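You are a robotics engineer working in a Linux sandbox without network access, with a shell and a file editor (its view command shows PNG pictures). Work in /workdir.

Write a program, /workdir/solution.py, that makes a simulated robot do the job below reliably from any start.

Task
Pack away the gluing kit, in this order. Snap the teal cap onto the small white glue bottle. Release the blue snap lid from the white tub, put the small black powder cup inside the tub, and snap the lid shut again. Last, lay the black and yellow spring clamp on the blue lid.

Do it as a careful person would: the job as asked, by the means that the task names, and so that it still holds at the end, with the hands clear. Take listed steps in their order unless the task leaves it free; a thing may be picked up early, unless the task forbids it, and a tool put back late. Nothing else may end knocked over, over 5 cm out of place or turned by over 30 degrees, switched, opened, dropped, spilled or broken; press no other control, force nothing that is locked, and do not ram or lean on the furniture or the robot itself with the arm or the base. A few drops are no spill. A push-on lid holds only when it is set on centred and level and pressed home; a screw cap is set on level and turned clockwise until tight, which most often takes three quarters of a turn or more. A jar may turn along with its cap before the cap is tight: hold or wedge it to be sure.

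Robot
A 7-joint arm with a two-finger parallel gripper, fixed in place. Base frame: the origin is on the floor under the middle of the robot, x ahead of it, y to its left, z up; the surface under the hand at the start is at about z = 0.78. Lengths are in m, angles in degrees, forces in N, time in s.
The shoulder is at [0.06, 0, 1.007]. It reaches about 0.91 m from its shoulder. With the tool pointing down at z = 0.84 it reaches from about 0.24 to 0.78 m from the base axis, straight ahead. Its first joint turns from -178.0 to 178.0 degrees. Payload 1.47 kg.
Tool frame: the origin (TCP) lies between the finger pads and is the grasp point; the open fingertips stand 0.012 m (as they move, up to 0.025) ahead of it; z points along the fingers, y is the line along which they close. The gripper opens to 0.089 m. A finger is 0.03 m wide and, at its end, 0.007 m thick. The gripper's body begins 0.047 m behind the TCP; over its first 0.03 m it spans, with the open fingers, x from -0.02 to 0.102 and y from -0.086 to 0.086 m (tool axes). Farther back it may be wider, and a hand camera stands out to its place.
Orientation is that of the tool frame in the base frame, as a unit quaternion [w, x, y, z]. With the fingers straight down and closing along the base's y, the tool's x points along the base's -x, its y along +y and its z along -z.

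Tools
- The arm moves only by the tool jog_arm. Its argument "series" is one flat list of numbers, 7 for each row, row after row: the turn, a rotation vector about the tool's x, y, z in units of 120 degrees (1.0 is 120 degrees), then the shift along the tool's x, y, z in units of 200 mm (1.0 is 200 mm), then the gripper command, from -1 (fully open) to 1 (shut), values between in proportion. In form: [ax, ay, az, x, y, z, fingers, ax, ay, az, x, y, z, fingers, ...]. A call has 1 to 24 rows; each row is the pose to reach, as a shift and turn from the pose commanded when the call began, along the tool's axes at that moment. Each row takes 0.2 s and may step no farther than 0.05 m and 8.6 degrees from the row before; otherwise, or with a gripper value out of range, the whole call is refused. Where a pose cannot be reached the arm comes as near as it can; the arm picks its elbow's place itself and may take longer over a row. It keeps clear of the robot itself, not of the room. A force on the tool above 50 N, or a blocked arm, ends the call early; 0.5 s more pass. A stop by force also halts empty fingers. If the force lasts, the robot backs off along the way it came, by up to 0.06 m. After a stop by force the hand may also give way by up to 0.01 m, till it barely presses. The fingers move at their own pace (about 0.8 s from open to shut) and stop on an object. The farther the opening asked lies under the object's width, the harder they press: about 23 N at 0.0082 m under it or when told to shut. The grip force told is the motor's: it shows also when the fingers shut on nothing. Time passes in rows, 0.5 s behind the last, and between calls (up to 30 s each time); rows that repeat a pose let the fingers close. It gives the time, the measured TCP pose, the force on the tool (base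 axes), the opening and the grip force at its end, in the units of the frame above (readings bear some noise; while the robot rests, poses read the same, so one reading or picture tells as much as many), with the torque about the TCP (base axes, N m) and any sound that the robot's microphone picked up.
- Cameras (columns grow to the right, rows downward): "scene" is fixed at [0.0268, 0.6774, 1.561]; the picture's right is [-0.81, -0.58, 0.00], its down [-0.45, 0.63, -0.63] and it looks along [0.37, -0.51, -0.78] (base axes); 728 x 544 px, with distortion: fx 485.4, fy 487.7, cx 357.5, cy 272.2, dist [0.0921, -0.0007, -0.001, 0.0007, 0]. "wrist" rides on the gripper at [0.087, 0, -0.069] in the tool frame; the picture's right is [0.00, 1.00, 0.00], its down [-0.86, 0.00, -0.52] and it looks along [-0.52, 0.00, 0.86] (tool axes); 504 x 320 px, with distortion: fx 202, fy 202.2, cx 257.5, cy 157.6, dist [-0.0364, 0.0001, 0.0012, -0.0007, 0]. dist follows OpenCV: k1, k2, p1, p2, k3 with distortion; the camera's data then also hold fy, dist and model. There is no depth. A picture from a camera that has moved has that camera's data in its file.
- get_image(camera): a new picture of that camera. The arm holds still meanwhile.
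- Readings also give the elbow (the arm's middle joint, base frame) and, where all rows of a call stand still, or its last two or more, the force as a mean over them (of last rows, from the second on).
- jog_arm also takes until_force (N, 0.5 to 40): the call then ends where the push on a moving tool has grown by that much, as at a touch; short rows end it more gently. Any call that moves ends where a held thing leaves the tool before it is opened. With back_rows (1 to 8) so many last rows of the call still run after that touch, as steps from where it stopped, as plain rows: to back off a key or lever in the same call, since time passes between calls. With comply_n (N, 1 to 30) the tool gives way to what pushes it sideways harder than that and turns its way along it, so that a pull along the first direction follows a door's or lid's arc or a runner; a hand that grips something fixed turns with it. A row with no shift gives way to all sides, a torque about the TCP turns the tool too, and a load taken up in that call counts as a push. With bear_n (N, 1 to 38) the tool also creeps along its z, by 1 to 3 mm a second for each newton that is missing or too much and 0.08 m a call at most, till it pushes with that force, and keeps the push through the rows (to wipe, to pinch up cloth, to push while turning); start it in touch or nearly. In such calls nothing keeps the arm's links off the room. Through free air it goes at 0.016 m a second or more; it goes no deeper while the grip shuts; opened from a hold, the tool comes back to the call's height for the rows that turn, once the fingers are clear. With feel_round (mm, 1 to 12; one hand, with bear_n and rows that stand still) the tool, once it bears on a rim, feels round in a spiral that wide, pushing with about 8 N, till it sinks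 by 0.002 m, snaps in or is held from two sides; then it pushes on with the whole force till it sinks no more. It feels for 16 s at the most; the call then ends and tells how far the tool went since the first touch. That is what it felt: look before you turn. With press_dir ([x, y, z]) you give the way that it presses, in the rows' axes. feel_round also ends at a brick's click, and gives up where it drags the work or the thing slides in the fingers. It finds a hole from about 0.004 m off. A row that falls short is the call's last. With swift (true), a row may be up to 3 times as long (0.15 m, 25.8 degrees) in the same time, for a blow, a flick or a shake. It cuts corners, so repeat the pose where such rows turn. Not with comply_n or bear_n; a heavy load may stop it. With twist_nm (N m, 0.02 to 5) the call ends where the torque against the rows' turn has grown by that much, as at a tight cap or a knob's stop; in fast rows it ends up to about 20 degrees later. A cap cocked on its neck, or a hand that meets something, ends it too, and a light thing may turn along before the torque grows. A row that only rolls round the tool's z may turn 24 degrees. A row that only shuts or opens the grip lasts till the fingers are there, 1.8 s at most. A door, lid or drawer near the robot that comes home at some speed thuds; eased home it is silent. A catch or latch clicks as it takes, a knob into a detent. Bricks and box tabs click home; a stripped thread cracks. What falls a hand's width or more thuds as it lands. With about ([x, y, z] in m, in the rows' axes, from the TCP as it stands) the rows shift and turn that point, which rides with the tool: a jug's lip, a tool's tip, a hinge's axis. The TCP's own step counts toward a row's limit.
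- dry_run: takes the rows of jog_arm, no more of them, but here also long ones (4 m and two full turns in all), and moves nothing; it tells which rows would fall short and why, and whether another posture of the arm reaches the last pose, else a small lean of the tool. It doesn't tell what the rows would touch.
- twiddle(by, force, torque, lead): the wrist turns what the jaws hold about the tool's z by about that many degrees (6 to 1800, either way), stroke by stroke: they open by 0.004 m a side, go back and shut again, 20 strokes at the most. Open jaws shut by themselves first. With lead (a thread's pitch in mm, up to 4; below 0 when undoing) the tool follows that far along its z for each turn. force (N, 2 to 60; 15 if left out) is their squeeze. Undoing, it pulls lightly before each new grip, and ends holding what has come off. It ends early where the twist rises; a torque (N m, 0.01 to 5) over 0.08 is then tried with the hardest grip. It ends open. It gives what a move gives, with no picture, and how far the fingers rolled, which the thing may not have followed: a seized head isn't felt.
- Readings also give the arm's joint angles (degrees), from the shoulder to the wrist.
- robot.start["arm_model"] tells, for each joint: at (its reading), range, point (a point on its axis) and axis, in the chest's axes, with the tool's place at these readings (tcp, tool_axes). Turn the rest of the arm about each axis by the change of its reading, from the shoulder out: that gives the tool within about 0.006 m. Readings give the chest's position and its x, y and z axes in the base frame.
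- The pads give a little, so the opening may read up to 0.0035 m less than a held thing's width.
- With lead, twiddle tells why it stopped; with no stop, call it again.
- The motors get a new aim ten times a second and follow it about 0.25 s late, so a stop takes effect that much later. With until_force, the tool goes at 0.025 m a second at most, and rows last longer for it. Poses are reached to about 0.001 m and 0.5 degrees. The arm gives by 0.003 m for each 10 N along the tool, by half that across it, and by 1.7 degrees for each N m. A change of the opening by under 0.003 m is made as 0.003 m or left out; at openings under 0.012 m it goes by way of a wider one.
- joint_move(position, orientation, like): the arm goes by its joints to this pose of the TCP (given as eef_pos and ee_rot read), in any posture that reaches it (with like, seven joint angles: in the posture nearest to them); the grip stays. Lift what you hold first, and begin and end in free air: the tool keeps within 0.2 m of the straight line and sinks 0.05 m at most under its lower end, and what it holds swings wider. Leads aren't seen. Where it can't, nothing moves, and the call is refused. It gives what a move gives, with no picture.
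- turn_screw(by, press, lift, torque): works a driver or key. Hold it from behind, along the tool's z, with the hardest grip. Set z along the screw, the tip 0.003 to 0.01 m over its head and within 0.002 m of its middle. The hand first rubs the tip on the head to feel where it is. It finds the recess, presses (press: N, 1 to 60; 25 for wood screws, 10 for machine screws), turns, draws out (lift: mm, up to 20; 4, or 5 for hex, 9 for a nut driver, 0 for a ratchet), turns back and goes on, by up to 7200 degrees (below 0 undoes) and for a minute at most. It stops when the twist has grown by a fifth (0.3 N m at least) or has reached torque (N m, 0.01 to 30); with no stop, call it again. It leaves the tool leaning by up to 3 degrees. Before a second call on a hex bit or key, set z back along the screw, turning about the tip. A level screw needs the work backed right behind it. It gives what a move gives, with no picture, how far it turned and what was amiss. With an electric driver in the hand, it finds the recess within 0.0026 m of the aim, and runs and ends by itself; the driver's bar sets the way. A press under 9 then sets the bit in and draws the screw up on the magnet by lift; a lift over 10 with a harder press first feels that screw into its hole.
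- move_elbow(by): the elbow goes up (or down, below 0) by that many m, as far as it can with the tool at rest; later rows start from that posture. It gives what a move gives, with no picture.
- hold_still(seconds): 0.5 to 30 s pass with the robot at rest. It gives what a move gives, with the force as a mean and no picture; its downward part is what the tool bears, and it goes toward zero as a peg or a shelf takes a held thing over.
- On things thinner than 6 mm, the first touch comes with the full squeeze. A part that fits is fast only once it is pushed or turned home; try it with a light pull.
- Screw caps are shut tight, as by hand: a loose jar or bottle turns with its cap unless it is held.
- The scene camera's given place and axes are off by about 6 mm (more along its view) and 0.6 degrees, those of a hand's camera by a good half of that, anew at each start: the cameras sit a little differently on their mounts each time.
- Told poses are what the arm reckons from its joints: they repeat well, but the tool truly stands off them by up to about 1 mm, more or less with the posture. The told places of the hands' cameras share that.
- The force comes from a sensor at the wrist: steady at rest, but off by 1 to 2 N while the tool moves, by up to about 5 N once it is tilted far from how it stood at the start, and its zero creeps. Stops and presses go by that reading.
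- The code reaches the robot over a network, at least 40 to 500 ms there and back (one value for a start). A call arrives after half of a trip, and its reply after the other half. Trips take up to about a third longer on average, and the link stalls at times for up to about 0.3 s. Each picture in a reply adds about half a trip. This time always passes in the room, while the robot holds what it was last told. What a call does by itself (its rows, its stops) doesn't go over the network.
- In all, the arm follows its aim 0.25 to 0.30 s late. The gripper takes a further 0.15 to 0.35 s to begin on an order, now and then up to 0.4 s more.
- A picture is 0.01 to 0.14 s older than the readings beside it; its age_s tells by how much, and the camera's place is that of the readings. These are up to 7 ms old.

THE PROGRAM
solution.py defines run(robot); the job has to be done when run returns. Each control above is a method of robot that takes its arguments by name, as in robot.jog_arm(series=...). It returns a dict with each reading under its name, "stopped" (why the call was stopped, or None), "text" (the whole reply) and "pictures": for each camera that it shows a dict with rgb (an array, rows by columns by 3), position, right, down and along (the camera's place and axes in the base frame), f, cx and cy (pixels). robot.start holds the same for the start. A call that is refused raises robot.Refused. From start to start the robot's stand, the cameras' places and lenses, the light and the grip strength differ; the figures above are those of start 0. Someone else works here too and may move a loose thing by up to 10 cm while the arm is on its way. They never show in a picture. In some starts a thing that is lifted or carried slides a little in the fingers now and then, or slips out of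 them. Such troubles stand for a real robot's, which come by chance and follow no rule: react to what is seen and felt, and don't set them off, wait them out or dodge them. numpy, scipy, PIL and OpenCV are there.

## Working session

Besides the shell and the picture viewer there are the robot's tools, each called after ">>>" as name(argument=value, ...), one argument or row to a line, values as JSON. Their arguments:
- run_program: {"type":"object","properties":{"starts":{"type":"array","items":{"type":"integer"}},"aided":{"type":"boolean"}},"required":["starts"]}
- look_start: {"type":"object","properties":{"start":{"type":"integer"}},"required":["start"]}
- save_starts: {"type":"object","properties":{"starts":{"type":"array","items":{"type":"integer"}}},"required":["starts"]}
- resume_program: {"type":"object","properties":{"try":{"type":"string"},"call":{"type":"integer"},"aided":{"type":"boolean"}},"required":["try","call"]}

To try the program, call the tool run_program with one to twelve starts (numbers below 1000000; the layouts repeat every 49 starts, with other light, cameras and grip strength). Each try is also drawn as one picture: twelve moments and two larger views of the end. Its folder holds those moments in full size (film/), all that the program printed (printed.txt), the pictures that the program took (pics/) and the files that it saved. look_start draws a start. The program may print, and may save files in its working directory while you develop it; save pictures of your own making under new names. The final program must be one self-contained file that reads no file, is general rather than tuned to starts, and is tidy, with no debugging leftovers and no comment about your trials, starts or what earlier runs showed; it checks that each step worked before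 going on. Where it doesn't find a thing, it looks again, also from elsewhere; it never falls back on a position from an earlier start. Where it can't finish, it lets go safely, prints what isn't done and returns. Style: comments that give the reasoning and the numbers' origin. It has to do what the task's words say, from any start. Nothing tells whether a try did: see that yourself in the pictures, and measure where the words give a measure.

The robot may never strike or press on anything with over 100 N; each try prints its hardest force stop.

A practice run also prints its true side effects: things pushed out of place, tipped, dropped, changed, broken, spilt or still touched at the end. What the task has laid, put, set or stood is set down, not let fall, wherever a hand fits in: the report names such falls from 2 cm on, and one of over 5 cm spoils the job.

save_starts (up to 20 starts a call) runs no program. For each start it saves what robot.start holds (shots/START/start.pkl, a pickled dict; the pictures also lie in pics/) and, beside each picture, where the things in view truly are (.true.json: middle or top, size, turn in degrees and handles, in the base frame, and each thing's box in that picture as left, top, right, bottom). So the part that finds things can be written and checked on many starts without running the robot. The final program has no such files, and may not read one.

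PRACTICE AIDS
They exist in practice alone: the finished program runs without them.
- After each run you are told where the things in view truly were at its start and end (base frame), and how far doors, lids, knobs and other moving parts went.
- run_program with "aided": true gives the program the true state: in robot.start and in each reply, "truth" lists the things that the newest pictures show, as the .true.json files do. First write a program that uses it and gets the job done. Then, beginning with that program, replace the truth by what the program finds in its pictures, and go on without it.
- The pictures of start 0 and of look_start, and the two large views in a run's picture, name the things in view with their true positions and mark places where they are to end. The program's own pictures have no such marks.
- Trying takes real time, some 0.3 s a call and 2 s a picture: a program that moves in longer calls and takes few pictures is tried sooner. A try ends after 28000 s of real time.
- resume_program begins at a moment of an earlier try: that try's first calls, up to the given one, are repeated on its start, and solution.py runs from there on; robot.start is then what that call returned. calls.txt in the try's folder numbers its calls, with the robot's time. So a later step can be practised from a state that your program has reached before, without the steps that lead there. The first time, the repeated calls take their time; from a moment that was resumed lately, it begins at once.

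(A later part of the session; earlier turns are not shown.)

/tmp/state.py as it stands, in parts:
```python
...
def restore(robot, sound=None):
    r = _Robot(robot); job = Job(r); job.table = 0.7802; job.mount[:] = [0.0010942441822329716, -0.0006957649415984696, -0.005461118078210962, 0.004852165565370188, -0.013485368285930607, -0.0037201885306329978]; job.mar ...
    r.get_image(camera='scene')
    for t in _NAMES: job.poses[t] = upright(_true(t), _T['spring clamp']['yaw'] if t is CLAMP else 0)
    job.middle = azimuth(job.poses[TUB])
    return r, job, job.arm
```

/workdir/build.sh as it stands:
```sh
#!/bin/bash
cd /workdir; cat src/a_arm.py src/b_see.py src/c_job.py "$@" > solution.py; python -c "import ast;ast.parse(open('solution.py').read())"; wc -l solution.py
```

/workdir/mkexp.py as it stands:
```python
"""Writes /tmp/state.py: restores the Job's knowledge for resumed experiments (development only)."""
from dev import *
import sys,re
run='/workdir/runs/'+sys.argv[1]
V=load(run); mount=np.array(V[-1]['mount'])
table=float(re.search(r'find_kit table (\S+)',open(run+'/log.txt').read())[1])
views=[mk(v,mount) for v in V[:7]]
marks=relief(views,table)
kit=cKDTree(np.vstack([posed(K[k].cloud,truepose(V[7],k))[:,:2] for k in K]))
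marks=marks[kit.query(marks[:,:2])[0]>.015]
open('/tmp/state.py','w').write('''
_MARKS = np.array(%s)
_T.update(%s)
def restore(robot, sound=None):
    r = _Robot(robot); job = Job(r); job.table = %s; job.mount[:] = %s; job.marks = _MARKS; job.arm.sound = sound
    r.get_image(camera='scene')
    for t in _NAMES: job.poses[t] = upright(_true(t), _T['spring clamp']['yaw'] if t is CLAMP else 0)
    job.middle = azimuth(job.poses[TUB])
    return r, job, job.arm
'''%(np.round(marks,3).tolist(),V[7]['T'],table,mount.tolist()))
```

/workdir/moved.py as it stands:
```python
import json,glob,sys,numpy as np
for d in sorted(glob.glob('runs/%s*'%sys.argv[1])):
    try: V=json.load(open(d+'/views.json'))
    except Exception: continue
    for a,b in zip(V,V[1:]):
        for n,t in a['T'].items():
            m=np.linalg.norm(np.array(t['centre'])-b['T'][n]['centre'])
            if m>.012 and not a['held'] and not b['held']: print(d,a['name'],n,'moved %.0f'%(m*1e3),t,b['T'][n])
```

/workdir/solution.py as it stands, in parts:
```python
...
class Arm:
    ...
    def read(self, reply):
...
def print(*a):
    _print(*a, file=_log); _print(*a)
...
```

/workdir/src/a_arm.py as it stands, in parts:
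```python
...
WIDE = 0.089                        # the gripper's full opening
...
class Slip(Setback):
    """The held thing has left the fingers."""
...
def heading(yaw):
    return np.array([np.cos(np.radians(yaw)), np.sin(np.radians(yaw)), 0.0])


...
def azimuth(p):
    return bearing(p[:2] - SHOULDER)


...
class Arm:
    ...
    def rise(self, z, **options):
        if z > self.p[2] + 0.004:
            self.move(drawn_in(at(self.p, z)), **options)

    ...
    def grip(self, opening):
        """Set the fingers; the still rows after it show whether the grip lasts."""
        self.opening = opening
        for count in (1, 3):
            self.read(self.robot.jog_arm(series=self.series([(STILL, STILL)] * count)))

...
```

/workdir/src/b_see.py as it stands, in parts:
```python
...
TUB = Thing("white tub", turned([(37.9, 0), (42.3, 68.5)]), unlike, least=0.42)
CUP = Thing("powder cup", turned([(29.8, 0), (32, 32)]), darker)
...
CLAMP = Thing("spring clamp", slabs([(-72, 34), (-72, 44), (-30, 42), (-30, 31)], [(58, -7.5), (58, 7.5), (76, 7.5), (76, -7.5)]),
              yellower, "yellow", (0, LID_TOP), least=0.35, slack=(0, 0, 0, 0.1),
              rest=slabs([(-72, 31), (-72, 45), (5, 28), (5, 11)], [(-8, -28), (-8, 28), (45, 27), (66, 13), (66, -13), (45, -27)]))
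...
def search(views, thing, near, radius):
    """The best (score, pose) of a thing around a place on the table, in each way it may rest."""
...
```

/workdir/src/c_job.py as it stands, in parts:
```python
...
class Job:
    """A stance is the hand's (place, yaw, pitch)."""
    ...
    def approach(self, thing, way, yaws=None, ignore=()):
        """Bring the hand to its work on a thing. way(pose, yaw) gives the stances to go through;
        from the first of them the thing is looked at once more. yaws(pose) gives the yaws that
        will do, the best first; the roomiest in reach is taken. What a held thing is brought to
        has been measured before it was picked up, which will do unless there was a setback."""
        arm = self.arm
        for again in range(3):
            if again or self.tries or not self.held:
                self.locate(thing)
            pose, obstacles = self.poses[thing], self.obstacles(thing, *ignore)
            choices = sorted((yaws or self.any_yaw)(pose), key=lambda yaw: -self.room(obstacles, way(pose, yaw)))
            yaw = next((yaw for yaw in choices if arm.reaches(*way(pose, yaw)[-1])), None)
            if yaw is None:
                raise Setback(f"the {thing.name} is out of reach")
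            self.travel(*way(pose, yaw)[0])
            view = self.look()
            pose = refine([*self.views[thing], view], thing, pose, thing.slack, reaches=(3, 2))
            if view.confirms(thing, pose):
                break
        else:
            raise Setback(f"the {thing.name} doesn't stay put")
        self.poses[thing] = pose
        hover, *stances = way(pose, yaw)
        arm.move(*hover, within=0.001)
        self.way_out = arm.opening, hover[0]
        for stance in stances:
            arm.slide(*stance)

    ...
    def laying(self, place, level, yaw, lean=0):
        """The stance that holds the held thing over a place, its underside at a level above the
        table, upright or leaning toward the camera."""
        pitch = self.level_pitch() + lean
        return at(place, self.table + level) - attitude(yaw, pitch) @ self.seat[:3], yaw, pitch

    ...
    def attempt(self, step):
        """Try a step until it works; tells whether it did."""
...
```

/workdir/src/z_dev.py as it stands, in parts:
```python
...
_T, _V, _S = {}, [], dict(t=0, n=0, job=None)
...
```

```bash
cd /workdir && sed -i 's/thing, pose, thing.slack, reaches=(3, 2))/thing, pose, thing.slack, reaches=(6, 3, 2))/' src/c_job.py && grep -n "reaches=(6" src/c_job.py && ./build.sh src/z_dev.py
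```

```text
222:            pose = refine([*self.views[thing], view], thing, pose, thing.slack, reaches=(6, 3, 2))
1269 solution.py
```

>>> run_program(
  starts=[72,73,74,75,76,77,78,79,80,81,82,83],
)

```text
start 72: the program ran to its end; ended at 477 s after 254 calls; force stops 0; side effects: none; picture: runs/062_start72/film.png
truly, at the start (base frame, m): instant glue bottle middle [0.643, 0.135, 0.823], turned -45.0 degrees; soda tub middle [0.403, 0.262, 0.815], turned -45.0 degrees; small powder cup middle [0.509, 0.368, 0.796], turned -45.0 degrees; spring clamp middle [0.25, 0.531, 0.792], turned -45.0 degrees; tub lid middle [0.403, 0.262, 0.848], turned -45.0 degrees; glue cap middle [0.573, 0.064, 0.794], turned -45.0 degrees
truly, at the end (base frame, m): instant glue bottle middle [0.643, 0.135, 0.823], turned -45.0 degrees; soda tub middle [0.397, 0.257, 0.815], turned -44.0 degrees; spring clamp middle [0.412, 0.242, 0.865], turned -135.0 degrees; tub lid middle [0.397, 0.257, 0.848], turned -66.0 degrees; pipe lamp body middle [0.458, 0.543, 0.836], turned -69.0 degrees; glue cap middle [0.643, 0.135, 0.86], turned -24.0 degrees
truly, parts that move: kitchen scale tare button slides from 0 (shut) to 2 (open) mm: -0 at the start, -0 to -0 on the way, -0 at the end
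The gluing kit is packed away.

start 73: the program ran to its end; ended at 393 s after 274 calls; force stops 0; side effects: none; picture: runs/062_start73/film.png
truly, at the start (base frame, m): instant glue bottle middle [0.679, 0.099, 0.823], turned -45.0 degrees; soda tub middle [0.438, 0.226, 0.815], turned -45.0 degrees; small powder cup middle [0.544, 0.333, 0.796], turned -45.0 degrees; spring clamp middle [0.285, 0.495, 0.792], turned -45.0 degrees; tub lid middle [0.438, 0.226, 0.848], turned -45.0 degrees; pipe lamp body middle [0.494, 0.508, 0.836], turned -69.0 degrees; marked pipe middle [0.276, 0.672, 0.848], turned -45.0 degrees; pipe cradle middle [0.276, 0.672, 0.798], turned -45.0 degrees
truly, at the end (base frame, m): instant glue bottle middle [0.679, 0.098, 0.823], turned -46.0 degrees; soda tub middle [0.432, 0.22, 0.815], turned -37.0 degrees; spring clamp middle [0.439, 0.199, 0.865], turned -157.0 degrees; tub lid middle [0.432, 0.22, 0.848], turned -42.0 degrees; glue cap middle [0.679, 0.098, 0.86], turned -45.0 degrees; pipe lamp body middle [0.494, 0.508, 0.836], turned -69.0 degrees; teaspoon middle [0.774, 0.188, 0.787], turned 37.0 degrees
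truly, parts that move: test lamp switch turns from -12 (shut) to 12 (open) degrees: -12 at the start, -12 to -12 on the way, -12 at the end
The gluing kit is packed away.

start 74: the program ran to its end; ended at 394 s after 252 calls; force stops 0; side effects: none; picture: runs/062_start74/film.png
truly, at the start (base frame, m): instant glue bottle middle [0.679, 0.029, 0.823], turned -45.0 degrees; soda tub middle [0.438, 0.156, 0.815], turned -45.0 degrees; small powder cup middle [0.544, 0.262, 0.796], turned -45.0 degrees; spring clamp middle [0.285, 0.425, 0.792], turned -45.0 degrees; tub lid middle [0.438, 0.156, 0.848], turned -45.0 degrees; marked pipe middle [0.276, 0.601, 0.848], turned -45.0 degrees; pipe lamp body middle [0.494, 0.437, 0.836], turned -69.0 degrees; pipe cradle middle [0.276, 0.601, 0.798], turned -45.0 degrees; bracket box middle [0.399, 0.654, 0.8], turned -37.0 degrees
truly, at the end (base frame, m): instant glue bottle middle [0.679, 0.029, 0.823], turned -45.0 degrees; soda tub middle [0.432, 0.155, 0.815], turned -47.0 degrees; spring clamp middle [0.445, 0.138, 0.865], turned -157.0 degrees; tub lid middle [0.432, 0.155, 0.848], turned -74.0 degrees; pipe lamp body middle [0.494, 0.437, 0.836], turned -69.0 degrees; glue cap middle [0.679, 0.029, 0.86], turned -26.0 degrees
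truly, parts that move: test lamp switch turns from -12 (shut) to 12 (open) degrees: -12 at the start, -12 to -12 on the way, -12 at the end
The gluing kit is packed away.

start 75: the program ran to its end; ended at 432 s after 291 calls; force stops 0; side effects: none; picture: runs/062_start75/film.png
truly, at the start (base frame, m): instant glue bottle middle [0.643, 0.064, 0.823], turned -45.0 degrees; soda tub middle [0.403, 0.191, 0.815], turned -45.0 degrees; small powder cup middle [0.509, 0.297, 0.796], turned -45.0 degrees; spring clamp middle [0.25, 0.46, 0.792], turned -45.0 degrees; tub lid middle [0.403, 0.191, 0.848], turned -45.0 degrees; glue cap middle [0.573, -0.007, 0.794], turned -45.0 degrees
truly, at the end (base frame, m): instant glue bottle middle [0.643, 0.063, 0.823], turned -45.0 degrees; soda tub middle [0.399, 0.187, 0.815], turned -46.0 degrees; spring clamp middle [0.409, 0.167, 0.865], turned -157.0 degrees; tub lid middle [0.399, 0.187, 0.848], turned -24.0 degrees; glue cap middle [0.643, 0.063, 0.86], turned -45.0 degrees; pipe lamp body middle [0.458, 0.473, 0.836], turned -69.0 degrees; teaspoon middle [0.739, 0.152, 0.787], turned 37.0 degrees
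truly, parts that move: kitchen scale tare button slides from 0 (shut) to 2 (open) mm: -0 at the start, -0 to -0 on the way, -0 at the end
Setback: the held thing slipped out of the fingers
The gluing kit is packed away.

start 76: the program ran to its end; ended at 371 s after 255 calls; force stops 0; side effects: none; picture: runs/062_start76/film.png
truly, at the start (base frame, m): instant glue bottle middle [0.643, 0.135, 0.823], turned -45.0 degrees; soda tub middle [0.403, 0.262, 0.815], turned -45.0 degrees; small powder cup middle [0.509, 0.368, 0.796], turned -45.0 degrees; spring clamp middle [0.25, 0.531, 0.792], turned -45.0 degrees; tub lid middle [0.403, 0.262, 0.848], turned -45.0 degrees; pipe lamp body middle [0.458, 0.543, 0.836], turned -69.0 degrees; marked pipe middle [0.24, 0.707, 0.848], turned -45.0 degrees
truly, at the end (base frame, m): instant glue bottle middle [0.644, 0.133, 0.823], turned -45.0 degrees; soda tub middle [0.401, 0.259, 0.815], turned -45.0 degrees; spring clamp middle [0.419, 0.246, 0.865], turned -135.0 degrees; tub lid middle [0.401, 0.259, 0.848], turned -45.0 degrees; pipe lamp body middle [0.458, 0.543, 0.836], turned -69.0 degrees; glue cap middle [0.644, 0.133, 0.86], turned -19.0 degrees
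The gluing kit is packed away.

start 77: the program ran to its end; ended at 394 s after 251 calls; force stops 0; side effects: none; picture: runs/062_start77/film.png
truly, at the start (base frame, m): instant glue bottle middle [0.679, 0.099, 0.823], turned -45.0 degrees; soda tub middle [0.438, 0.226, 0.815], turned -45.0 degrees; small powder cup middle [0.544, 0.333, 0.796], turned -45.0 degrees; spring clamp middle [0.285, 0.495, 0.792], turned -45.0 degrees; tub lid middle [0.438, 0.226, 0.848], turned -45.0 degrees; glue cap middle [0.608, 0.029, 0.794], turned -45.0 degrees
truly, at the end (base frame, m): instant glue bottle middle [0.679, 0.099, 0.823], turned -45.0 degrees; soda tub middle [0.436, 0.229, 0.815], turned -45.0 degrees; spring clamp middle [0.447, 0.207, 0.865], turned -157.0 degrees; tub lid middle [0.436, 0.229, 0.848], turned -90.0 degrees; glue cap middle [0.679, 0.099, 0.86], turned -45.0 degrees; pipe lamp body middle [0.494, 0.508, 0.836], turned -69.0 degrees; teaspoon middle [0.774, 0.188, 0.787], turned 37.0 degrees
The gluing kit is packed away.

start 78: the program ran to its end; ended at 447 s after 278 calls; force stops 0; side effects: none; picture: runs/062_start78/film.png
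truly, at the start (base frame, m): instant glue bottle middle [0.643, 0.064, 0.823], turned -45.0 degrees; soda tub middle [0.403, 0.191, 0.815], turned -45.0 degrees; small powder cup middle [0.509, 0.297, 0.796], turned -45.0 degrees; spring clamp middle [0.25, 0.46, 0.792], turned -45.0 degrees; tub lid middle [0.403, 0.191, 0.848], turned -45.0 degrees; pipe lamp body middle [0.458, 0.473, 0.836], turned -69.0 degrees; marked pipe middle [0.24, 0.636, 0.848], turned -45.0 degrees
truly, at the end (base frame, m): instant glue bottle middle [0.644, 0.064, 0.823], turned -45.0 degrees; soda tub middle [0.398, 0.192, 0.815], turned -43.0 degrees; spring clamp middle [0.416, 0.176, 0.865], turned -157.0 degrees; tub lid middle [0.398, 0.192, 0.848], turned -66.0 degrees; glue cap middle [0.644, 0.064, 0.86], turned -45.0 degrees; pipe lamp body middle [0.458, 0.473, 0.836], turned -69.0 degrees; teaspoon middle [0.739, 0.152, 0.787], turned 37.0 degrees
The gluing kit is packed away.

start 79: the program ran to its end; ended at 417 s after 252 calls; force stops 0; side effects: none; picture: runs/062_start79/film.png
truly, at the start (base frame, m): instant glue bottle middle [0.643, 0.135, 0.823], turned -45.0 degrees; soda tub middle [0.403, 0.262, 0.815], turned -45.0 degrees; small powder cup middle [0.509, 0.368, 0.796], turned -45.0 degrees; spring clamp middle [0.25, 0.531, 0.792], turned -45.0 degrees; tub lid middle [0.403, 0.262, 0.848], turned -45.0 degrees; glue cap middle [0.573, 0.064, 0.794], turned -45.0 degrees
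truly, at the end (base frame, m): instant glue bottle middle [0.644, 0.135, 0.823], turned -45.0 degrees; soda tub middle [0.398, 0.258, 0.815], turned -45.0 degrees; spring clamp middle [0.414, 0.243, 0.865], turned -135.0 degrees; tub lid middle [0.398, 0.258, 0.848], turned -47.0 degrees; pipe lamp body middle [0.458, 0.543, 0.836], turned -69.0 degrees; glue cap middle [0.644, 0.135, 0.86], turned -22.0 degrees
The gluing kit is packed away.

start 80: the program ran to its end; ended at 371 s after 257 calls; force stops 0; side effects: none; picture: runs/062_start80/film.png
truly, at the start (base frame, m): instant glue bottle middle [0.679, 0.099, 0.823], turned -45.0 degrees; soda tub middle [0.438, 0.226, 0.815], turned -45.0 degrees; small powder cup middle [0.544, 0.333, 0.796], turned -45.0 degrees; spring clamp middle [0.285, 0.495, 0.792], turned -45.0 degrees; tub lid middle [0.438, 0.226, 0.848], turned -45.0 degrees; marked pipe middle [0.276, 0.672, 0.848], turned -45.0 degrees; pipe cradle middle [0.276, 0.672, 0.798], turned -45.0 degrees; pipe lamp body middle [0.494, 0.508, 0.836], turned -69.0 degrees
truly, at the end (base frame, m): instant glue bottle middle [0.679, 0.1, 0.823], turned -45.0 degrees; soda tub middle [0.433, 0.227, 0.815], turned -47.0 degrees; spring clamp middle [0.447, 0.21, 0.865], turned -157.0 degrees; tub lid middle [0.433, 0.227, 0.848], turned -70.0 degrees; glue cap middle [0.679, 0.1, 0.86], turned -45.0 degrees; pipe lamp body middle [0.494, 0.508, 0.836], turned -69.0 degrees; teaspoon middle [0.774, 0.188, 0.787], turned 37.0 degrees
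The gluing kit is packed away.

start 81: the program ran to its end; ended at 696 s after 390 calls; force stops 0; side effects: none; picture: runs/062_start81/film.png
truly, at the start (base frame, m): instant glue bottle middle [0.643, 0.064, 0.823], turned -45.0 degrees; soda tub middle [0.403, 0.191, 0.815], turned -45.0 degrees; small powder cup middle [0.509, 0.297, 0.796], turned -45.0 degrees; spring clamp middle [0.25, 0.46, 0.792], turned -45.0 degrees; tub lid middle [0.403, 0.191, 0.848], turned -45.0 degrees; marked pipe middle [0.24, 0.636, 0.848], turned -45.0 degrees; pipe lamp body middle [0.458, 0.473, 0.836], turned -69.0 degrees; pipe cradle middle [0.24, 0.636, 0.798], turned -45.0 degrees; bracket box middle [0.364, 0.69, 0.8], turned -37.0 degrees
truly, at the end (base frame, m): instant glue bottle middle [0.644, 0.064, 0.823], turned -45.0 degrees; soda tub middle [0.395, 0.195, 0.815], turned -43.0 degrees; spring clamp middle [0.404, 0.173, 0.865], turned -157.0 degrees; tub lid middle [0.395, 0.195, 0.848], turned -179.0 degrees; glue cap middle [0.644, 0.064, 0.86], turned -44.0 degrees; pipe lamp body middle [0.458, 0.473, 0.836], turned -69.0 degrees; teaspoon middle [0.739, 0.152, 0.787], turned 37.0 degrees
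truly, parts that move: test lamp switch turns from -12 (shut) to 12 (open) degrees: -12 at the start, -12 to -12 on the way, -12 at the end
Setback: the blue lid is not at the height it should be
Setback: the blue lid is not at the height it should be
The gluing kit is packed away.

start 82: the program ran to its end; ended at 449 s after 268 calls; force stops 0; side effects: none; picture: runs/062_start82/film.png
truly, at the start (base frame, m): instant glue bottle middle [0.643, 0.135, 0.823], turned -45.0 degrees; soda tub middle [0.403, 0.262, 0.815], turned -45.0 degrees; small powder cup middle [0.509, 0.368, 0.796], turned -45.0 degrees; spring clamp middle [0.25, 0.531, 0.792], turned -45.0 degrees; tub lid middle [0.403, 0.262, 0.848], turned -45.0 degrees
truly, at the end (base frame, m): instant glue bottle middle [0.645, 0.134, 0.823], turned -45.0 degrees; soda tub middle [0.398, 0.264, 0.815], turned -44.0 degrees; spring clamp middle [0.418, 0.259, 0.865], turned -112.0 degrees; tub lid middle [0.398, 0.264, 0.848], turned -66.0 degrees; pipe lamp body middle [0.458, 0.543, 0.836], turned -69.0 degrees; glue cap middle [0.645, 0.134, 0.86], turned -27.0 degrees
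The gluing kit is packed away.

start 83: the program ran to its end; ended at 453 s after 267 calls; force stops 0; side effects: none; picture: runs/062_start83/film.png
truly, at the start (base frame, m): instant glue bottle middle [0.679, 0.099, 0.823], turned -45.0 degrees; soda tub middle [0.438, 0.226, 0.815], turned -45.0 degrees; small powder cup middle [0.544, 0.333, 0.796], turned -45.0 degrees; spring clamp middle [0.285, 0.495, 0.792], turned -45.0 degrees; tub lid middle [0.438, 0.226, 0.848], turned -45.0 degrees; glue cap middle [0.608, 0.029, 0.794], turned -45.0 degrees
truly, at the end (base frame, m): instant glue bottle middle [0.679, 0.099, 0.823], turned -45.0 degrees; soda tub middle [0.43, 0.226, 0.815], turned -45.0 degrees; spring clamp middle [0.439, 0.205, 0.865], turned -157.0 degrees; tub lid middle [0.43, 0.226, 0.848], turned -67.0 degrees; glue cap middle [0.679, 0.099, 0.86], turned -45.0 degrees; pipe lamp body middle [0.494, 0.508, 0.836], turned -69.0 degrees; teaspoon middle [0.774, 0.188, 0.787], turned 37.0 degrees
truly, parts that move: kitchen scale tare button slides from 0 (shut) to 2 (open) mm: -0 at the start, -0 to -0 on the way, -0 at the end
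The gluing kit is packed away.
```

```bash
cd /workdir; for d in runs/062_*; do echo "$(basename $d): $(grep SOUND $d/log.txt | sed -e 's/.*SOUND //' | cut -c1-40 | tr '\n' ' ')"; done; python moved.py 062; cat runs/062_start81/log.txt | cut -c1-200 | grep -v search | sed -n '/cup_in_tub True/,$p' | head -80
```

```text
062_start72: ['heard: snap'] None ['heard: pop'] None ['heard: snap'] None 
062_start73: ['heard: snap'] None ['heard: pop'] None ['heard: snap'] None 
062_start74: ['heard: snap'] None ['heard: pop'] None ['heard: snap'] None 
062_start75: ['heard: snap'] None ['heard: pop'] None ['stopped in row 8: the held thing left  ['heard: snap'] None 
062_start76: ['heard: snap'] None ['heard: pop'] None ['heard: snap'] None 
062_start77: ['heard: snap'] None ['heard: pop'] None ['heard: snap'] None 
062_start78: ['heard: snap'] None ['heard: pop'] None ['heard: snap'] None 
062_start79: ['heard: snap'] None ['heard: pop'] None ['heard: snap'] None 
062_start80: ['heard: snap'] None ['heard: pop'] None ['heard: snap'] None 
062_start81: ['heard: snap'] None ['heard: pop'] None ['heard: snap'] None 
062_start82: ['heard: snap'] None ['heard: pop'] None ['heard: snap'] None 
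062_start83: ['heard: snap'] None ['heard: pop'] None ['heard: snap'] None 
 317.6 #174 cup_in_tub True
 331.7 #182   confirm blue lid edged 0.78 seen 1.00 rel 1.00 
 339.0 #185 approach blue lid  | p [0.3401 0.3214 0.0147] yaw 270(221) pitch 0.1 w 0.0889 f 0
 342.0 #187 grip 0.083 -> w 0.0889 f 17.1
 342.0 #188   depth 24.0 
 345.1 #190 check_grip blue lid seat [-24.1  -0.2  15.7] pitch -1.4 
 350.8 #194 check_grip blue lid seat [-24.1  -0.2  15.7] pitch -1.4 
 350.8 #194   confirm white tub edged 0.84 seen 0.50 rel 0.98 
 361.6 #201 approach white tub  | p [0.4198 0.1982 0.0839] yaw 202(174) pitch -1.4 w 0.0889 f 18
 364.5 #203   ! touch Setback('the blue lid is not at the height it should be') p [0.4202 0.1986 0.0836] yaw 202(174) pitch -1.4 w 0.0889 f 16
Setback: the blue lid is not at the height it should be
 380.1 #210 grip 0.089 -> w 0.0889 f 0.1
 384.4 #212 leave 
 403.8 #224   confirm blue lid edged 0.69 seen 0.80 rel 0.89 
 405.7 #225 approach blue lid  | p [0.3404 0.2966 0.049 ] yaw 270(224) pitch 0.2 w 0.0000 f 19
 410.0 #227 feel True at 0.0097
 412.5 #228 leave 
 426.1 #236   confirm blue lid edged 0.80 seen 1.00 rel 1.00 
 435.9 #241 approach blue lid  | p [0.3411 0.3198 0.0144] yaw 270(221) pitch -0.0 w 0.0889 f 0
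 438.9 #243 grip 0.083 -> w 0.0889 f 16.7
 438.9 #244   depth 24.0 
 442.0 #246 check_grip blue lid seat [-23.9  -0.   15.7] pitch -0.7 
 447.0 #249 check_grip blue lid seat [-23.9  -0.   15.7] pitch -0.7 
 450.1 #251 check_grip blue lid seat [-23.9  -0.   15.7] pitch -0.7 
 456.4 #255 check_grip blue lid seat [-23.9  -0.   15.7] pitch -0.7 
 456.4 #255   confirm white tub edged 0.74 seen 0.51 rel 0.97 
 465.8 #261 approach white tub  | p [0.4074 0.2093 0.0835] yaw 248(217) pitch 0.5 w 0.0889 f 17
 468.6 #263   ! touch Setback('the blue lid is not at the height it should be') p [0.4076 0.2095 0.0836] yaw 248(216) pitch 0.4 w 0.0889 f 17
Setback: the blue lid is not at the height it should be
 483.3 #270 grip 0.089 -> w 0.0889 f 0.0
 487.7 #272 leave 
 538.2 #302   confirm blue lid edged 0.85 seen 0.80 rel 1.00 
 540.1 #303 approach blue lid  | p [0.3412 0.2941 0.0493] yaw 157(111) pitch -0.0 w 0.0000 f 18
 544.4 #305 feel True at 0.0095
 546.9 #306 leave 
 562.5 #314   confirm blue lid edged 0.55 seen 1.00 rel 0.92 
 569.8 #317 approach blue lid  | p [0.324  0.3108 0.0143] yaw 315(266) pitch 0.0 w 0.0889 f 0
 573.0 #319 grip 0.083 -> w 0.0889 f 17.3
 573.0 #320   depth 23.7 
 576.0 #322 check_grip blue lid seat [-23.7  -0.4  15.6] pitch -0.5 
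 582.3 #325 check_grip blue lid seat [-23.7  -0.4  15.6] pitch -0.5 
 585.4 #327 check_grip blue lid seat [-23.7  -0.4  15.6] pitch -0.5 
 592.3 #331 check_grip blue lid seat [-23.7  -0.4  15.6] pitch -0.5 
 592.3 #331   confirm white tub edged 0.96 seen 0.53 rel 1.00 
 600.5 #336 approach white tub  | p [0.4122 0.1771 0.0825] yaw 135(108) pitch -0.4 w 0.0889 f 18
 603.7 #338 touch the blue lid off -0.6 mm
 606.8 #340 grip 0.089 -> w 0.0889 f 0.1
 610.4 #342 leave 
 623.7 #350   confirm blue lid edged 0.93 seen 0.80 rel 1.00 
 625.6 #351 approach blue lid  | p [0.3964 0.1946 0.1127] yaw 135(105) pitch -0.4 w 0.0000 f 17
 629.8 #353 touch the top of the blue lid off 0.2 mm
 639.3 #358 SOUND ['heard: snap'] None
 643.9 #360 leave 
 658.7 #368   confirm spring clamp edged 0.43 seen 1.00 rel 1.00 
 664.3 #370 approach spring clamp  | p [0.2482 0.431  0.026 ] yaw 315(248) pitch 0.0 w 0.0751 f 0
 668.2 #372 grip 0 -> w 0.0585 f 24.0
 670.7 #374 check_grip spring clamp seat [20.3 -0.8 26.3] pitch 0.0 
 677.1 #378 check_grip spring clamp seat [20.3 -0.8 26.3] pitch 0.0 
 677.1 #378   confirm blue lid edged 0.88 seen 0.25 rel 0.97 
 680.6 #380 approach blue lid  | p [0.3781 0.1858 0.1139] yaw 203(172) pitch 0.0 w 0.0585 f 24
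 684.8 #382 touch the spring clamp off -0.1 mm
 687.7 #384 grip 0.075 -> w 0.0751 f 0.0
 689.6 #385 leave 
The gluing kit is packed away.
 695.8 #390 END cpu 35 pictures 91
```

View /workdir/runs/062_start81/film.png

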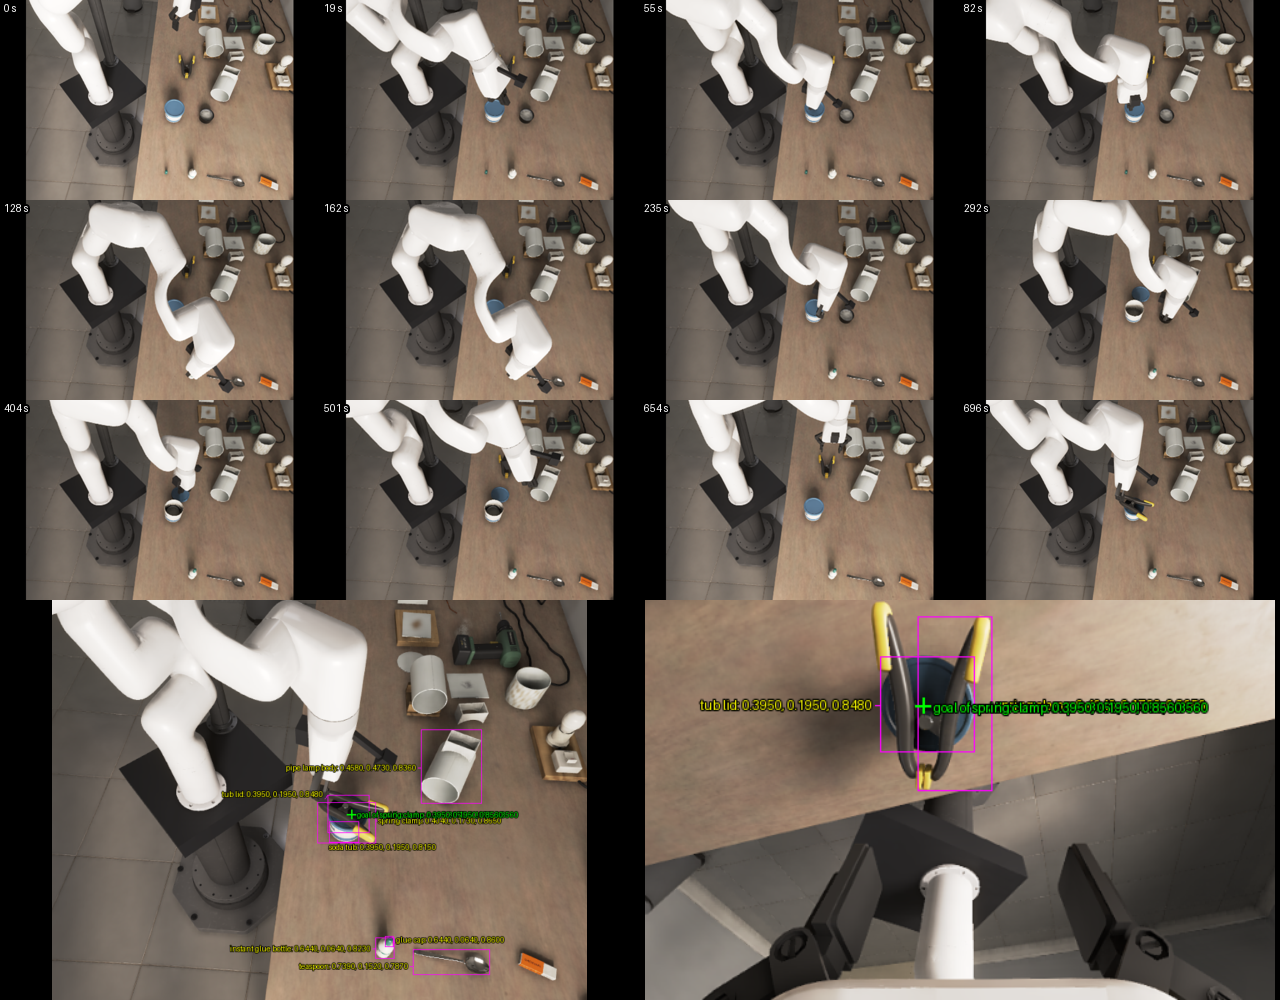

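```bash
cd /workdir && grep -E "^#(19[4-9]|20[0-4]|25[5-9]|26[0-3]|33[1-8]) " runs/062_start81/calls.log | cut -c1-150; grep find_kit runs/062_*/log.txt | cut -c1-150; grep -h -B1 "touch the blue lid\|! touch" runs/062_*/log.txt runs/061_*/log.txt | cut -c1-170 | grep -A1 "white tub" | grep -v "^--"
```

```text
#194 350.8 get_image 0 {} None F None w None 
#195 352.7 jog_arm 2 {} [0.4299, 0.202, 0.8786] F [-0.4, -0.5, 0.2] w 0.0889 
#196 354.6 jog_arm 5 {'until_force': 2.5} [0.4299, 0.2021, 0.8656] F [-0.5, -0.6, 0.3] w 0.0889 
#197 356.1 jog_arm 3 {'until_force': 2.5} [0.4253, 0.2007, 0.8656] F [-0.7, -0.4, 0.3] w 0.0889 
#198 357.6 jog_arm 3 {'until_force': 2.5} [0.42, 0.1977, 0.8645] F [-0.7, -0.9, 2.7] w 0.0889 
#199 359.0 jog_arm 2 {'until_force': 2.5} [0.42, 0.1977, 0.8646] F [-0.4, -0.5, 0.7] w 0.0889 stopped in row 2: the force on the tool changed by as mu
#200 360.3 jog_arm 2 {'until_force': 3.0} [0.4203, 0.1978, 0.8645] F [-0.4, -0.6, 2.8] w 0.0889 
#201 361.6 jog_arm 2 {'until_force': 3.0} [0.4198, 0.1982, 0.8644] F [-0.7, -1.2, 1.7] w 0.0889 stopped in row 2: the force on the tool changed by as 
#202 363.0 jog_arm 5 {'until_force': 2.5} [0.4203, 0.1985, 0.8641] F [-0.6, -0.7, 0.4] w 0.0889 stopped in row 3: the force on the tool changed by as 
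#203 364.5 jog_arm 5 {'until_force': 3.0} [0.4202, 0.1986, 0.8641] F [-0.3, -0.5, 0.8] w 0.0889 stopped in row 3: the force on the tool changed by as 
#204 366.0 jog_arm 3 {} [0.42, 0.1982, 0.8907] F [-0.5, -0.8, 0.1] w 0.0889 
#255 456.4 get_image 0 {} None F None w None 
#256 458.3 jog_arm 2 {} [0.4111, 0.2178, 0.8781] F [-0.5, -0.6, 0.3] w 0.0889 
#257 460.1 jog_arm 5 {'until_force': 2.5} [0.4111, 0.2182, 0.8652] F [-0.9, -0.6, -0.1] w 0.0889 
#258 461.6 jog_arm 3 {'until_force': 2.5} [0.4087, 0.2123, 0.8663] F [-0.8, -0.6, 0.4] w 0.0889 
#259 462.9 jog_arm 2 {'until_force': 2.5} [0.4096, 0.2134, 0.8657] F [-0.5, -0.4, 1.8] w 0.0889 
#260 464.5 jog_arm 3 {'until_force': 2.5} [0.407, 0.2086, 0.8639] F [-1.0, -0.6, 1.4] w 0.0889 stopped in row 3: the force on the tool changed by as m
#261 465.8 jog_arm 2 {'until_force': 3.0} [0.4074, 0.2093, 0.864] F [-0.8, -0.3, 0.4] w 0.0889 stopped in row 2: the force on the tool changed by as m
#262 467.1 jog_arm 5 {'until_force': 2.5} [0.4075, 0.2094, 0.864] F [-0.6, -0.5, 0.5] w 0.0889 stopped in row 2: the force on the tool changed by as m
#263 468.6 jog_arm 5 {'until_force': 3.0} [0.4076, 0.2095, 0.8641] F [-0.9, -0.4, 1.2] w 0.0889 stopped in row 3: the force on the tool changed by as 
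#331 592.3 get_image 0 {} None F None w None 
#332 594.3 jog_arm 2 {} [0.4206, 0.1696, 0.8785] F [-0.5, -0.4, 0.3] w 0.0889 
#333 596.2 jog_arm 5 {'until_force': 2.5} [0.4203, 0.1686, 0.8644] F [-0.6, -0.5, 0.0] w 0.0889 
#334 597.5 jog_arm 2 {'until_force': 2.5} [0.4209, 0.1694, 0.8663] F [-0.6, -0.2, -0.1] w 0.0889 
#335 599.0 jog_arm 3 {'until_force': 2.5} [0.4174, 0.1724, 0.8646] F [-0.4, -0.3, -0.4] w 0.0889 
#336 600.5 jog_arm 3 {'until_force': 2.5} [0.4122, 0.1771, 0.863] F [-0.4, -0.4, -0.4] w 0.0889 
#337 602.1 jog_arm 4 {'until_force': 2.5} [0.413, 0.1775, 0.8599] F [-0.9, -0.7, 0.4] w 0.0889 stopped in row 4: the force on the tool changed by as m
#338 603.7 jog_arm 3 {'until_force': 3.0} [0.4131, 0.1776, 0.8599] F [-1.0, -0.5, 0.3] w 0.0889 stopped in row 3: the force on the tool changed by as 
runs/062_start72/log.txt:  84.9 #41 find_kit table 0.7794 mount [3.5 0.1 1. ] [-0.41 -0.4  -0.37] marks 2041
runs/062_start73/log.txt:  70.9 #44 find_kit table 0.7799 mount [ 0.6 -0.9 -0.2] [-0.28 -0.15 -0.15] marks 2989
runs/062_start74/log.txt:  70.5 #42 find_kit table 0.7801 mount [ 2.6  0.7 -3.3] [0.29 0.15 0.06] marks 2698
runs/062_start75/log.txt:  72.1 #43 find_kit table 0.7801 mount [ 0.9  0.3 -3.2] [-0.21  0.1   0.08] marks 2482
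runs/062_start76/log.txt:  67.9 #41 find_kit table 0.7802 mount [-0.5  2.3  3.3] [-0.23 -0.34  0.15] marks 2315
runs/062_start77/log.txt:  71.5 #42 find_kit table 0.7798 mount [0.2 0.5 1. ] [0.35 0.25 0.31] marks 2602
runs/062_start78/log.txt:  75.7 #42 find_kit table 0.7802 mount [ 0.1 -2.9  0.8] [0.22 0.01 0.11] marks 2548
runs/062_start79/log.txt:  77.4 #42 find_kit table 0.7801 mount [-1.4  2.6  2.4] [ 0.32 -0.25  0.23] marks 2278
runs/062_start80/log.txt:  66.0 #41 find_kit table 0.7797 mount [2.6 0.3 2.2] [ 0.4  -0.01  0.34] marks 2260
runs/062_start81/log.txt:  81.5 #43 find_kit table 0.7805 mount [-1.2 -1.2 -6.7] [ 0.19  0.04 -0.11] marks 2879
runs/062_start82/log.txt:  78.0 #42 find_kit table 0.7801 mount [-0.1  1.5  2.7] [ 0.13 -0.13  0.2 ] marks 2059
runs/062_start83/log.txt: 100.9 #58 find_kit table 0.7797 mount [ 0.1 -1.7 -3.3] [-0.19  0.17 -0.07] marks 2252
 376.8 #197 approach white tub  | p [0.4139 0.2749 0.0821] yaw 225(187) pitch -0.1 w 0.0885 f 16
 380.1 #199 touch the blue lid off -0.0 mm
 299.2 #202 approach white tub  | p [0.453  0.2291 0.0816] yaw 202(172) pitch 0.2 w 0.0887 f 14
 301.7 #204 touch the blue lid off 0.5 mm
 312.8 #197 approach white tub  | p [0.4544 0.1651 0.0821] yaw 203(180) pitch -0.4 w 0.0889 f 17
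 315.3 #199 touch the blue lid off -0.1 mm
 353.1 #234 approach white tub  | p [0.4105 0.2124 0.0816] yaw 247(216) pitch 1.1 w 0.0876 f 16
 355.5 #236 touch the blue lid off 0.3 mm
 294.4 #199 approach white tub  | p [0.4166 0.2759 0.0821] yaw 225(187) pitch -0.1 w 0.0888 f 19
 297.0 #201 touch the blue lid off 0.2 mm
 315.3 #198 approach white tub  | p [0.4576 0.2387 0.0805] yaw 202(171) pitch 4.2 w 0.0887 f 17
 317.9 #200 touch the blue lid off 0.1 mm
 332.1 #200 approach white tub  | p [0.4259 0.2033 0.0821] yaw 202(173) pitch 0.1 w 0.0860 f 16
 334.8 #202 touch the blue lid off 0.6 mm
 331.2 #196 approach white tub  | p [0.4149 0.2743 0.0823] yaw 225(187) pitch -0.0 w 0.0888 f 16
 333.9 #198 touch the blue lid off 0.1 mm
 292.9 #199 approach white tub  | p [0.4547 0.2358 0.0824] yaw 202(172) pitch -0.1 w 0.0889 f 18
 295.5 #201 touch the blue lid off -0.8 mm
 361.6 #201 approach white tub  | p [0.4198 0.1982 0.0839] yaw 202(174) pitch -1.4 w 0.0889 f 18
 364.5 #203   ! touch Setback('the blue lid is not at the height it should be') p [0.4202 0.1986 0.0836] yaw 202(174) pitch -1.4 w 0.0889 f 16
 465.8 #261 approach white tub  | p [0.4074 0.2093 0.0835] yaw 248(217) pitch 0.5 w 0.0889 f 17
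 468.6 #263   ! touch Setback('the blue lid is not at the height it should be') p [0.4076 0.2095 0.0836] yaw 248(216) pitch 0.4 w 0.0889 f 17
 600.5 #336 approach white tub  | p [0.4122 0.1771 0.0825] yaw 135(108) pitch -0.4 w 0.0889 f 18
 603.7 #338 touch the blue lid off -0.6 mm
 337.7 #197 approach white tub  | p [0.4217 0.2623 0.081 ] yaw 180(144) pitch 2.5 w 0.0888 f 16
 340.8 #199 touch the blue lid off -0.7 mm
 365.2 #212 approach white tub  | p [0.4535 0.2352 0.082 ] yaw 203(172) pitch -0.0 w 0.0883 f 16
 368.0 #214 touch the blue lid off 0.7 mm
 426.2 #227 approach white tub err [6.1 1.7 0.2] tilt 0 | p [0.4569 0.236  0.082 ] yaw 203(172) pitch 0.0 w 0.0889 f 14
 429.3 #229 touch the blue lid off 0.2 mm
 380.8 #238 approach white tub err [4.  1.2 0.3] tilt 0 | p [0.4563 0.234  0.0832] yaw 202(172) pitch -0.5 w 0.0888 f 15
 383.4 #240 touch the blue lid off -0.4 mm
 442.6 #232 approach white tub err [2.8 4.3 0.2] tilt 0 | p [0.4396 0.2424 0.0829] yaw 247(215) pitch -1.0 w 0.0884 f 26
 446.0 #234 touch the blue lid off -0.6 mm
 805.6 #416 approach white tub err [ 5.1  0.1 -1.2] tilt 0 | p [0.4567 0.2342 0.0821] yaw 202(172) pitch 0.3 w 0.0883 f 18
 808.6 #418 touch the blue lid off 0.4 mm
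 621.8 #347 approach white tub err [2.9 2.6 0.4] tilt 0 | p [0.455  0.1687 0.0826] yaw 213(190) pitch -0.8 w 0.0884 f 16
 624.4 #349   ! touch Setback('the blue lid is not at the height it should be') p [0.4545 0.1694 0.083 ] yaw 213(190) pitch -0.8 w 0.0881 f 15
 718.6 #404 approach white tub err [ 5.  -0.6  0.4] tilt 0 | p [0.4552 0.1526 0.0811] yaw 168(147) pitch -0.5 w 0.0888 f 17
 721.7 #406 touch the blue lid off 0.2 mm
 347.2 #210 approach white tub err [4.7 2.8 0.2] tilt 0 | p [0.4172 0.1985 0.0822] yaw 202(173) pitch -0.5 w 0.0887 f 16
 350.0 #212 touch the blue lid off -0.0 mm
 525.3 #305 approach white tub err [ 3.5 -3.2  0. ] tilt 0 | p [0.4175 0.2525 0.0821] yaw 146(111) pitch -0.5 w 0.0888 f 20
 528.2 #307 touch the blue lid off -0.5 mm
 360.7 #243 approach white tub err [ 5.  -2.1 -0.7] tilt 0 | p [0.4548 0.2236 0.0816] yaw 169(139) pitch -0.0 w 0.0888 f 25
 363.4 #245 touch the blue lid off -0.7 mm
 362.6 #244 approach white tub err [5.9 2.1 0.5] tilt 0 | p [0.4909 0.2714 0.081 ] yaw 202(170) pitch 0.4 w 0.0888 f 17
 365.0 #246 touch the blue lid off -0.0 mm
 398.9 #213 approach white tub err [6.4 1.5 0.1] tilt 0 | p [0.4578 0.166  0.0814] yaw 202(180) pitch -0.1 w 0.0889 f 16
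 402.3 #215 touch the blue lid off -0.2 mm
 402.7 #267 approach white tub err [5.4 0.1 0. ] tilt 0 | p [0.4186 0.1879 0.0818] yaw 169(141) pitch 0.8 w 0.0888 f 17
 405.2 #269 touch the blue lid off 0.0 mm
 507.4 #287 approach white tub err [-4.   2.8 -0.5] tilt 0 | p [0.3849 0.2732 0.0831] yaw 326(286) pitch -0.4 w 0.0888 f 16
 510.3 #289 touch the blue lid off -0.0 mm
```

```bash
cd /workdir && ./build.sh && python -m pyflakes solution.py 2>&1 | head; python - <<'EOF'
import ast,re,collections
src=open('/workdir/solution.py').read(); t=ast.parse(src)
names=[n.name for n in ast.walk(t) if isinstance(n,(ast.FunctionDef,ast.ClassDef))]+[x.id for n in t.body if isinstance(n,ast.Assign) for tg in n.targets for x in ast.walk(tg) if isinstance(x,ast.Name)]+[a.asname or a.name for n in t.body if isinstance(n,(ast.Import,ast.ImportFrom)) for a in n.names]
for n in set(names):
    if len(re.findall(r'\b%s\b'%n,src))<2: print('unused',n)
L=src.split('\n'); print(collections.Counter(min(len(l)//10*10,140) for l in L if len(l)>100))
for i,l in enumerate(L):
    if len(l)>120: print(i+1,len(l),l.strip()[:150])
EOF
grep -n -i -E "trial|start[0-9 ]|run [0-9]|debug|earlier" solution.py
```

```text
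1179 solution.py
python3.13: No module named pyflakes
unused run
Counter({100: 44, 110: 31, 120: 15, 130: 3})
312 125 points = np.vstack([(part + other) / 2 for part in self.body for other in (part, np.roll(part, 2, 0), part.mean(0))])
326 129 LID = Thing("blue lid", turned([(44.9, 1), (44.9, 8.3), (43.4, 10)]), bluer, "blue", (LID_SEAT, 0), slack=(0.004, 0.05, 0.05, 0))
330 130 CLAMP = Thing("spring clamp", slabs([(-72, 34), (-72, 44), (-30, 42), (-30, 31)], [(58, -7.5), (58, 7.5), (76, 7.5), (76, -7.5)]),
332 132 rest=slabs([(-72, 31), (-72, 45), (5, 28), (5, 11)], [(-8, -28), (-8, 28), (45, 27), (66, 13), (66, -13), (45, -27)]))
370 124 teal=ramp(green - red, 0, 0.2) * ramp(blue - green, 0.14, 0.06) * ramp(blue - green, -0.4, -0.3),
395 121 _, _, stats, middles = cv2.connectedComponentsWithStats((self.colour[colour] * self.open > 0.5).astype(np.uint8))
436 125 tinted = sample(self.colour[thing.colour], self.project(posed(inner, pose) + shifts[:, None])) if thing.colour else 1
459 121 offset = steps[best[1] + 2] + 0.25 * (after - before)[best] / np.maximum((2 * peak - before - after)[best], 1e-3)
532 122 rests = [(10, LID_TOP)] + [(tilt, LID_RADIUS * np.sin(np.radians(tilt)) + 0.003) for tilt in (12, 25, 40, 52, 64, 76)]
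546 136 poses = [refine(views, thing, pose, thing.slack) for score, pose in sorted(guesses, key=lambda guess: -guess[0])[:5] if score > 0.1]
553 123 return best_fit(views, thing, [guess for level in thing.levels for guess in clamp_guesses(views, near[2] + level)])
575 123 rows, columns = np.nonzero((np.linalg.norm(view.edge, axis=2) > 0.7) & (cv2.erode(view.open, np.ones((9, 9))) > 0))
579 121 warp = cv2.getPerspectiveTransform(views[j].project(view.on_level(square, z)).astype(np.float32), square)
600 127 HOLDS = {CAP: Hold(0.04, 0, 0.135), LID: Hold(WIDE, 0.083, 0.11), CUP: Hold(0.022, 0.036, 0.128), CLAMP: Hold(0.075, 0, 0.125)}
649 122 fits = [refine([view], thing, pose + [*slide, 0, 0, 0], (0.003, 0.003, 0.002, 0.04, 0.04, 0)) for slide in slides]
707 122 height, ahead, aside = (0.135, 0, 0.08) if self.held else (LOOK_HEIGHT, 0.04, 0.04)     # to see past what is held
932 127 return [(at(pose, z + rise) - heading(yaw) * back, yaw, 0) for rise, back in ((0.04, 0.04), (0, 0.04), (0, 0.023))]
179:        start = np.array([*self.p, self.yaw, self.pitch, self.roll])
182:        return start + way * np.arange(1, count + 1)[:, None] / count
253:            back = at(start - self.p, 0)
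775:        start = azimuth(self.arm.p)
```

```bash
cd /workdir && python - <<'EOF'
import glob,re,collections,os
C=collections.Counter(); N=collections.Counter()
for f in sorted(glob.glob('runs/*/log.txt')):
    run=f.split('/')[1]
    if int(run[:3]) in range(47,62): continue
    held=None
    for l in open(f):
        m=re.search(r'check_grip (.*?) seat',l)
        if m:
            if held!=m[1]: N[m[1]]+=1
            held=m[1]
        if ' leave ' in l: held=None
        if l.startswith('Setback') :
            C[(held,l.strip()[9:60])]+=1
            if 'slipped' in l or 'no longer' in l: print(run,held,l.strip())
print(N)
for k,v in C.most_common(): print(v,k)
EOF
```

```text
034_start13 None Setback: the held thing slipped out of the fingers
034_start13 None Setback: the held thing slipped out of the fingers
034_start13 blue lid Setback: the held thing slipped out of the fingers
034_start6 blue lid Setback: the held thing slipped out of the fingers
039_start11 None Setback: the held thing slipped out of the fingers
039_start11 teal cap Setback: the held thing slipped out of the fingers
039_start13 None Setback: the held thing slipped out of the fingers
043_start36 None Setback: the held thing slipped out of the fingers
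043_start39 None Setback: the held thing slipped out of the fingers
046_start60 None Setback: the held thing slipped out of the fingers
046_start71 blue lid Setback: the held thing slipped out of the fingers
046_start71 blue lid Setback: the held thing slipped out of the fingers
046_start71 blue lid Setback: the held thing slipped out of the fingers
046_start71 blue lid Setback: the held thing slipped out of the fingers
046_start71 blue lid Setback: the held thing slipped out of the fingers
046_start71 blue lid Setback: the held thing slipped out of the fingers
062_start75 None Setback: the held thing slipped out of the fingers
Counter({'blue lid': 132, 'teal cap': 66, 'powder cup': 55, 'spring clamp': 52})
25 (None, "the lid doesn't sit deep enough in the jaws")
20 (None, 'row 1 steps farther than a row can; nothing moved')
20 (None, "the arm can't reach the place")
11 ('blue lid', 'the blue lid is not at the height it should be')
8 (None, 'the fingers got no hold of the blue lid')
8 (None, 'the held thing slipped out of the fingers')
8 ('blue lid', 'the held thing slipped out of the fingers')
5 ('teal cap', 'the hand met something on its way')
3 (None, "the blue lid doesn't stay put")
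3 ('teal cap', 'the arm was stopped: stopped in row 14: the arm was')
3 ('blue lid', 'the hand met something on its way')
2 ('blue lid', 'the blue lid on the white tub is not at the height ')
2 (None, 'the hand met something on its way')
1 ('powder cup', 'the powder cup on the white tub is not at the heigh')
1 ('teal cap', 'the held thing slipped out of the fingers')
1 ('teal cap', "the arm can't reach the place")
1 (None, 'the top of the blue lid is not at the height it sho')
```

```bash
cd /workdir && python mkexp.py 061_start45 && cat > /tmp/exp_clamp.py <<'EOF'

import os
_rng = np.random.default_rng(int.from_bytes(os.urandom(4), 'little'))
_D = dict(armed=False)
_travel = Job.travel
def _dropping(self, p, yaw, pitch):
    a = self.arm
    if self.held is CLAMP and _D['armed']:
        _D['armed'] = False
        off = _rng.uniform(.02, .12); way = _rng.uniform(90, 150)
        _travel(self, *self.laying(self.poses[TUB][:3] + heading(way) * off, 0.099, azimuth(self.poses[TUB]) + _rng.uniform(150, 270)))
        a.grip(WIDE); self.robot.hold_still(seconds=1); a.rise(self.table + .3); self.robot.get_image(camera='wrist'); self.robot.get_image(camera='scene')
        print('DROP off %.0f ->' % (off * 1e3), _T['spring clamp'], _T['soda tub'])
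        raise Slip('test drop')
    return _travel(self, p, yaw, pitch)
Job.travel = _dropping
TRIES = 5
def run(robot):
    r, job, a = restore(robot, 'snap')
    job.poses[CUP] = job.poses[TUB].copy()
    for k in range(8):
        _D['armed'] = True
        ok = job.attempt(job.lay_clamp)
        print('RESULT', ok, _T['spring clamp'], _T['tub lid'])
        if not ok: break
    job.attempt(job.withdraw)
EOF
./build.sh src/z_dev.py /tmp/state.py /tmp/exp_clamp.py; tail -3 runs/061_start45/calls.txt
```

```text
1304 solution.py
262 415.5 s jog_arm
263 417.0 s jog_arm
264 417.2 s get_image
```

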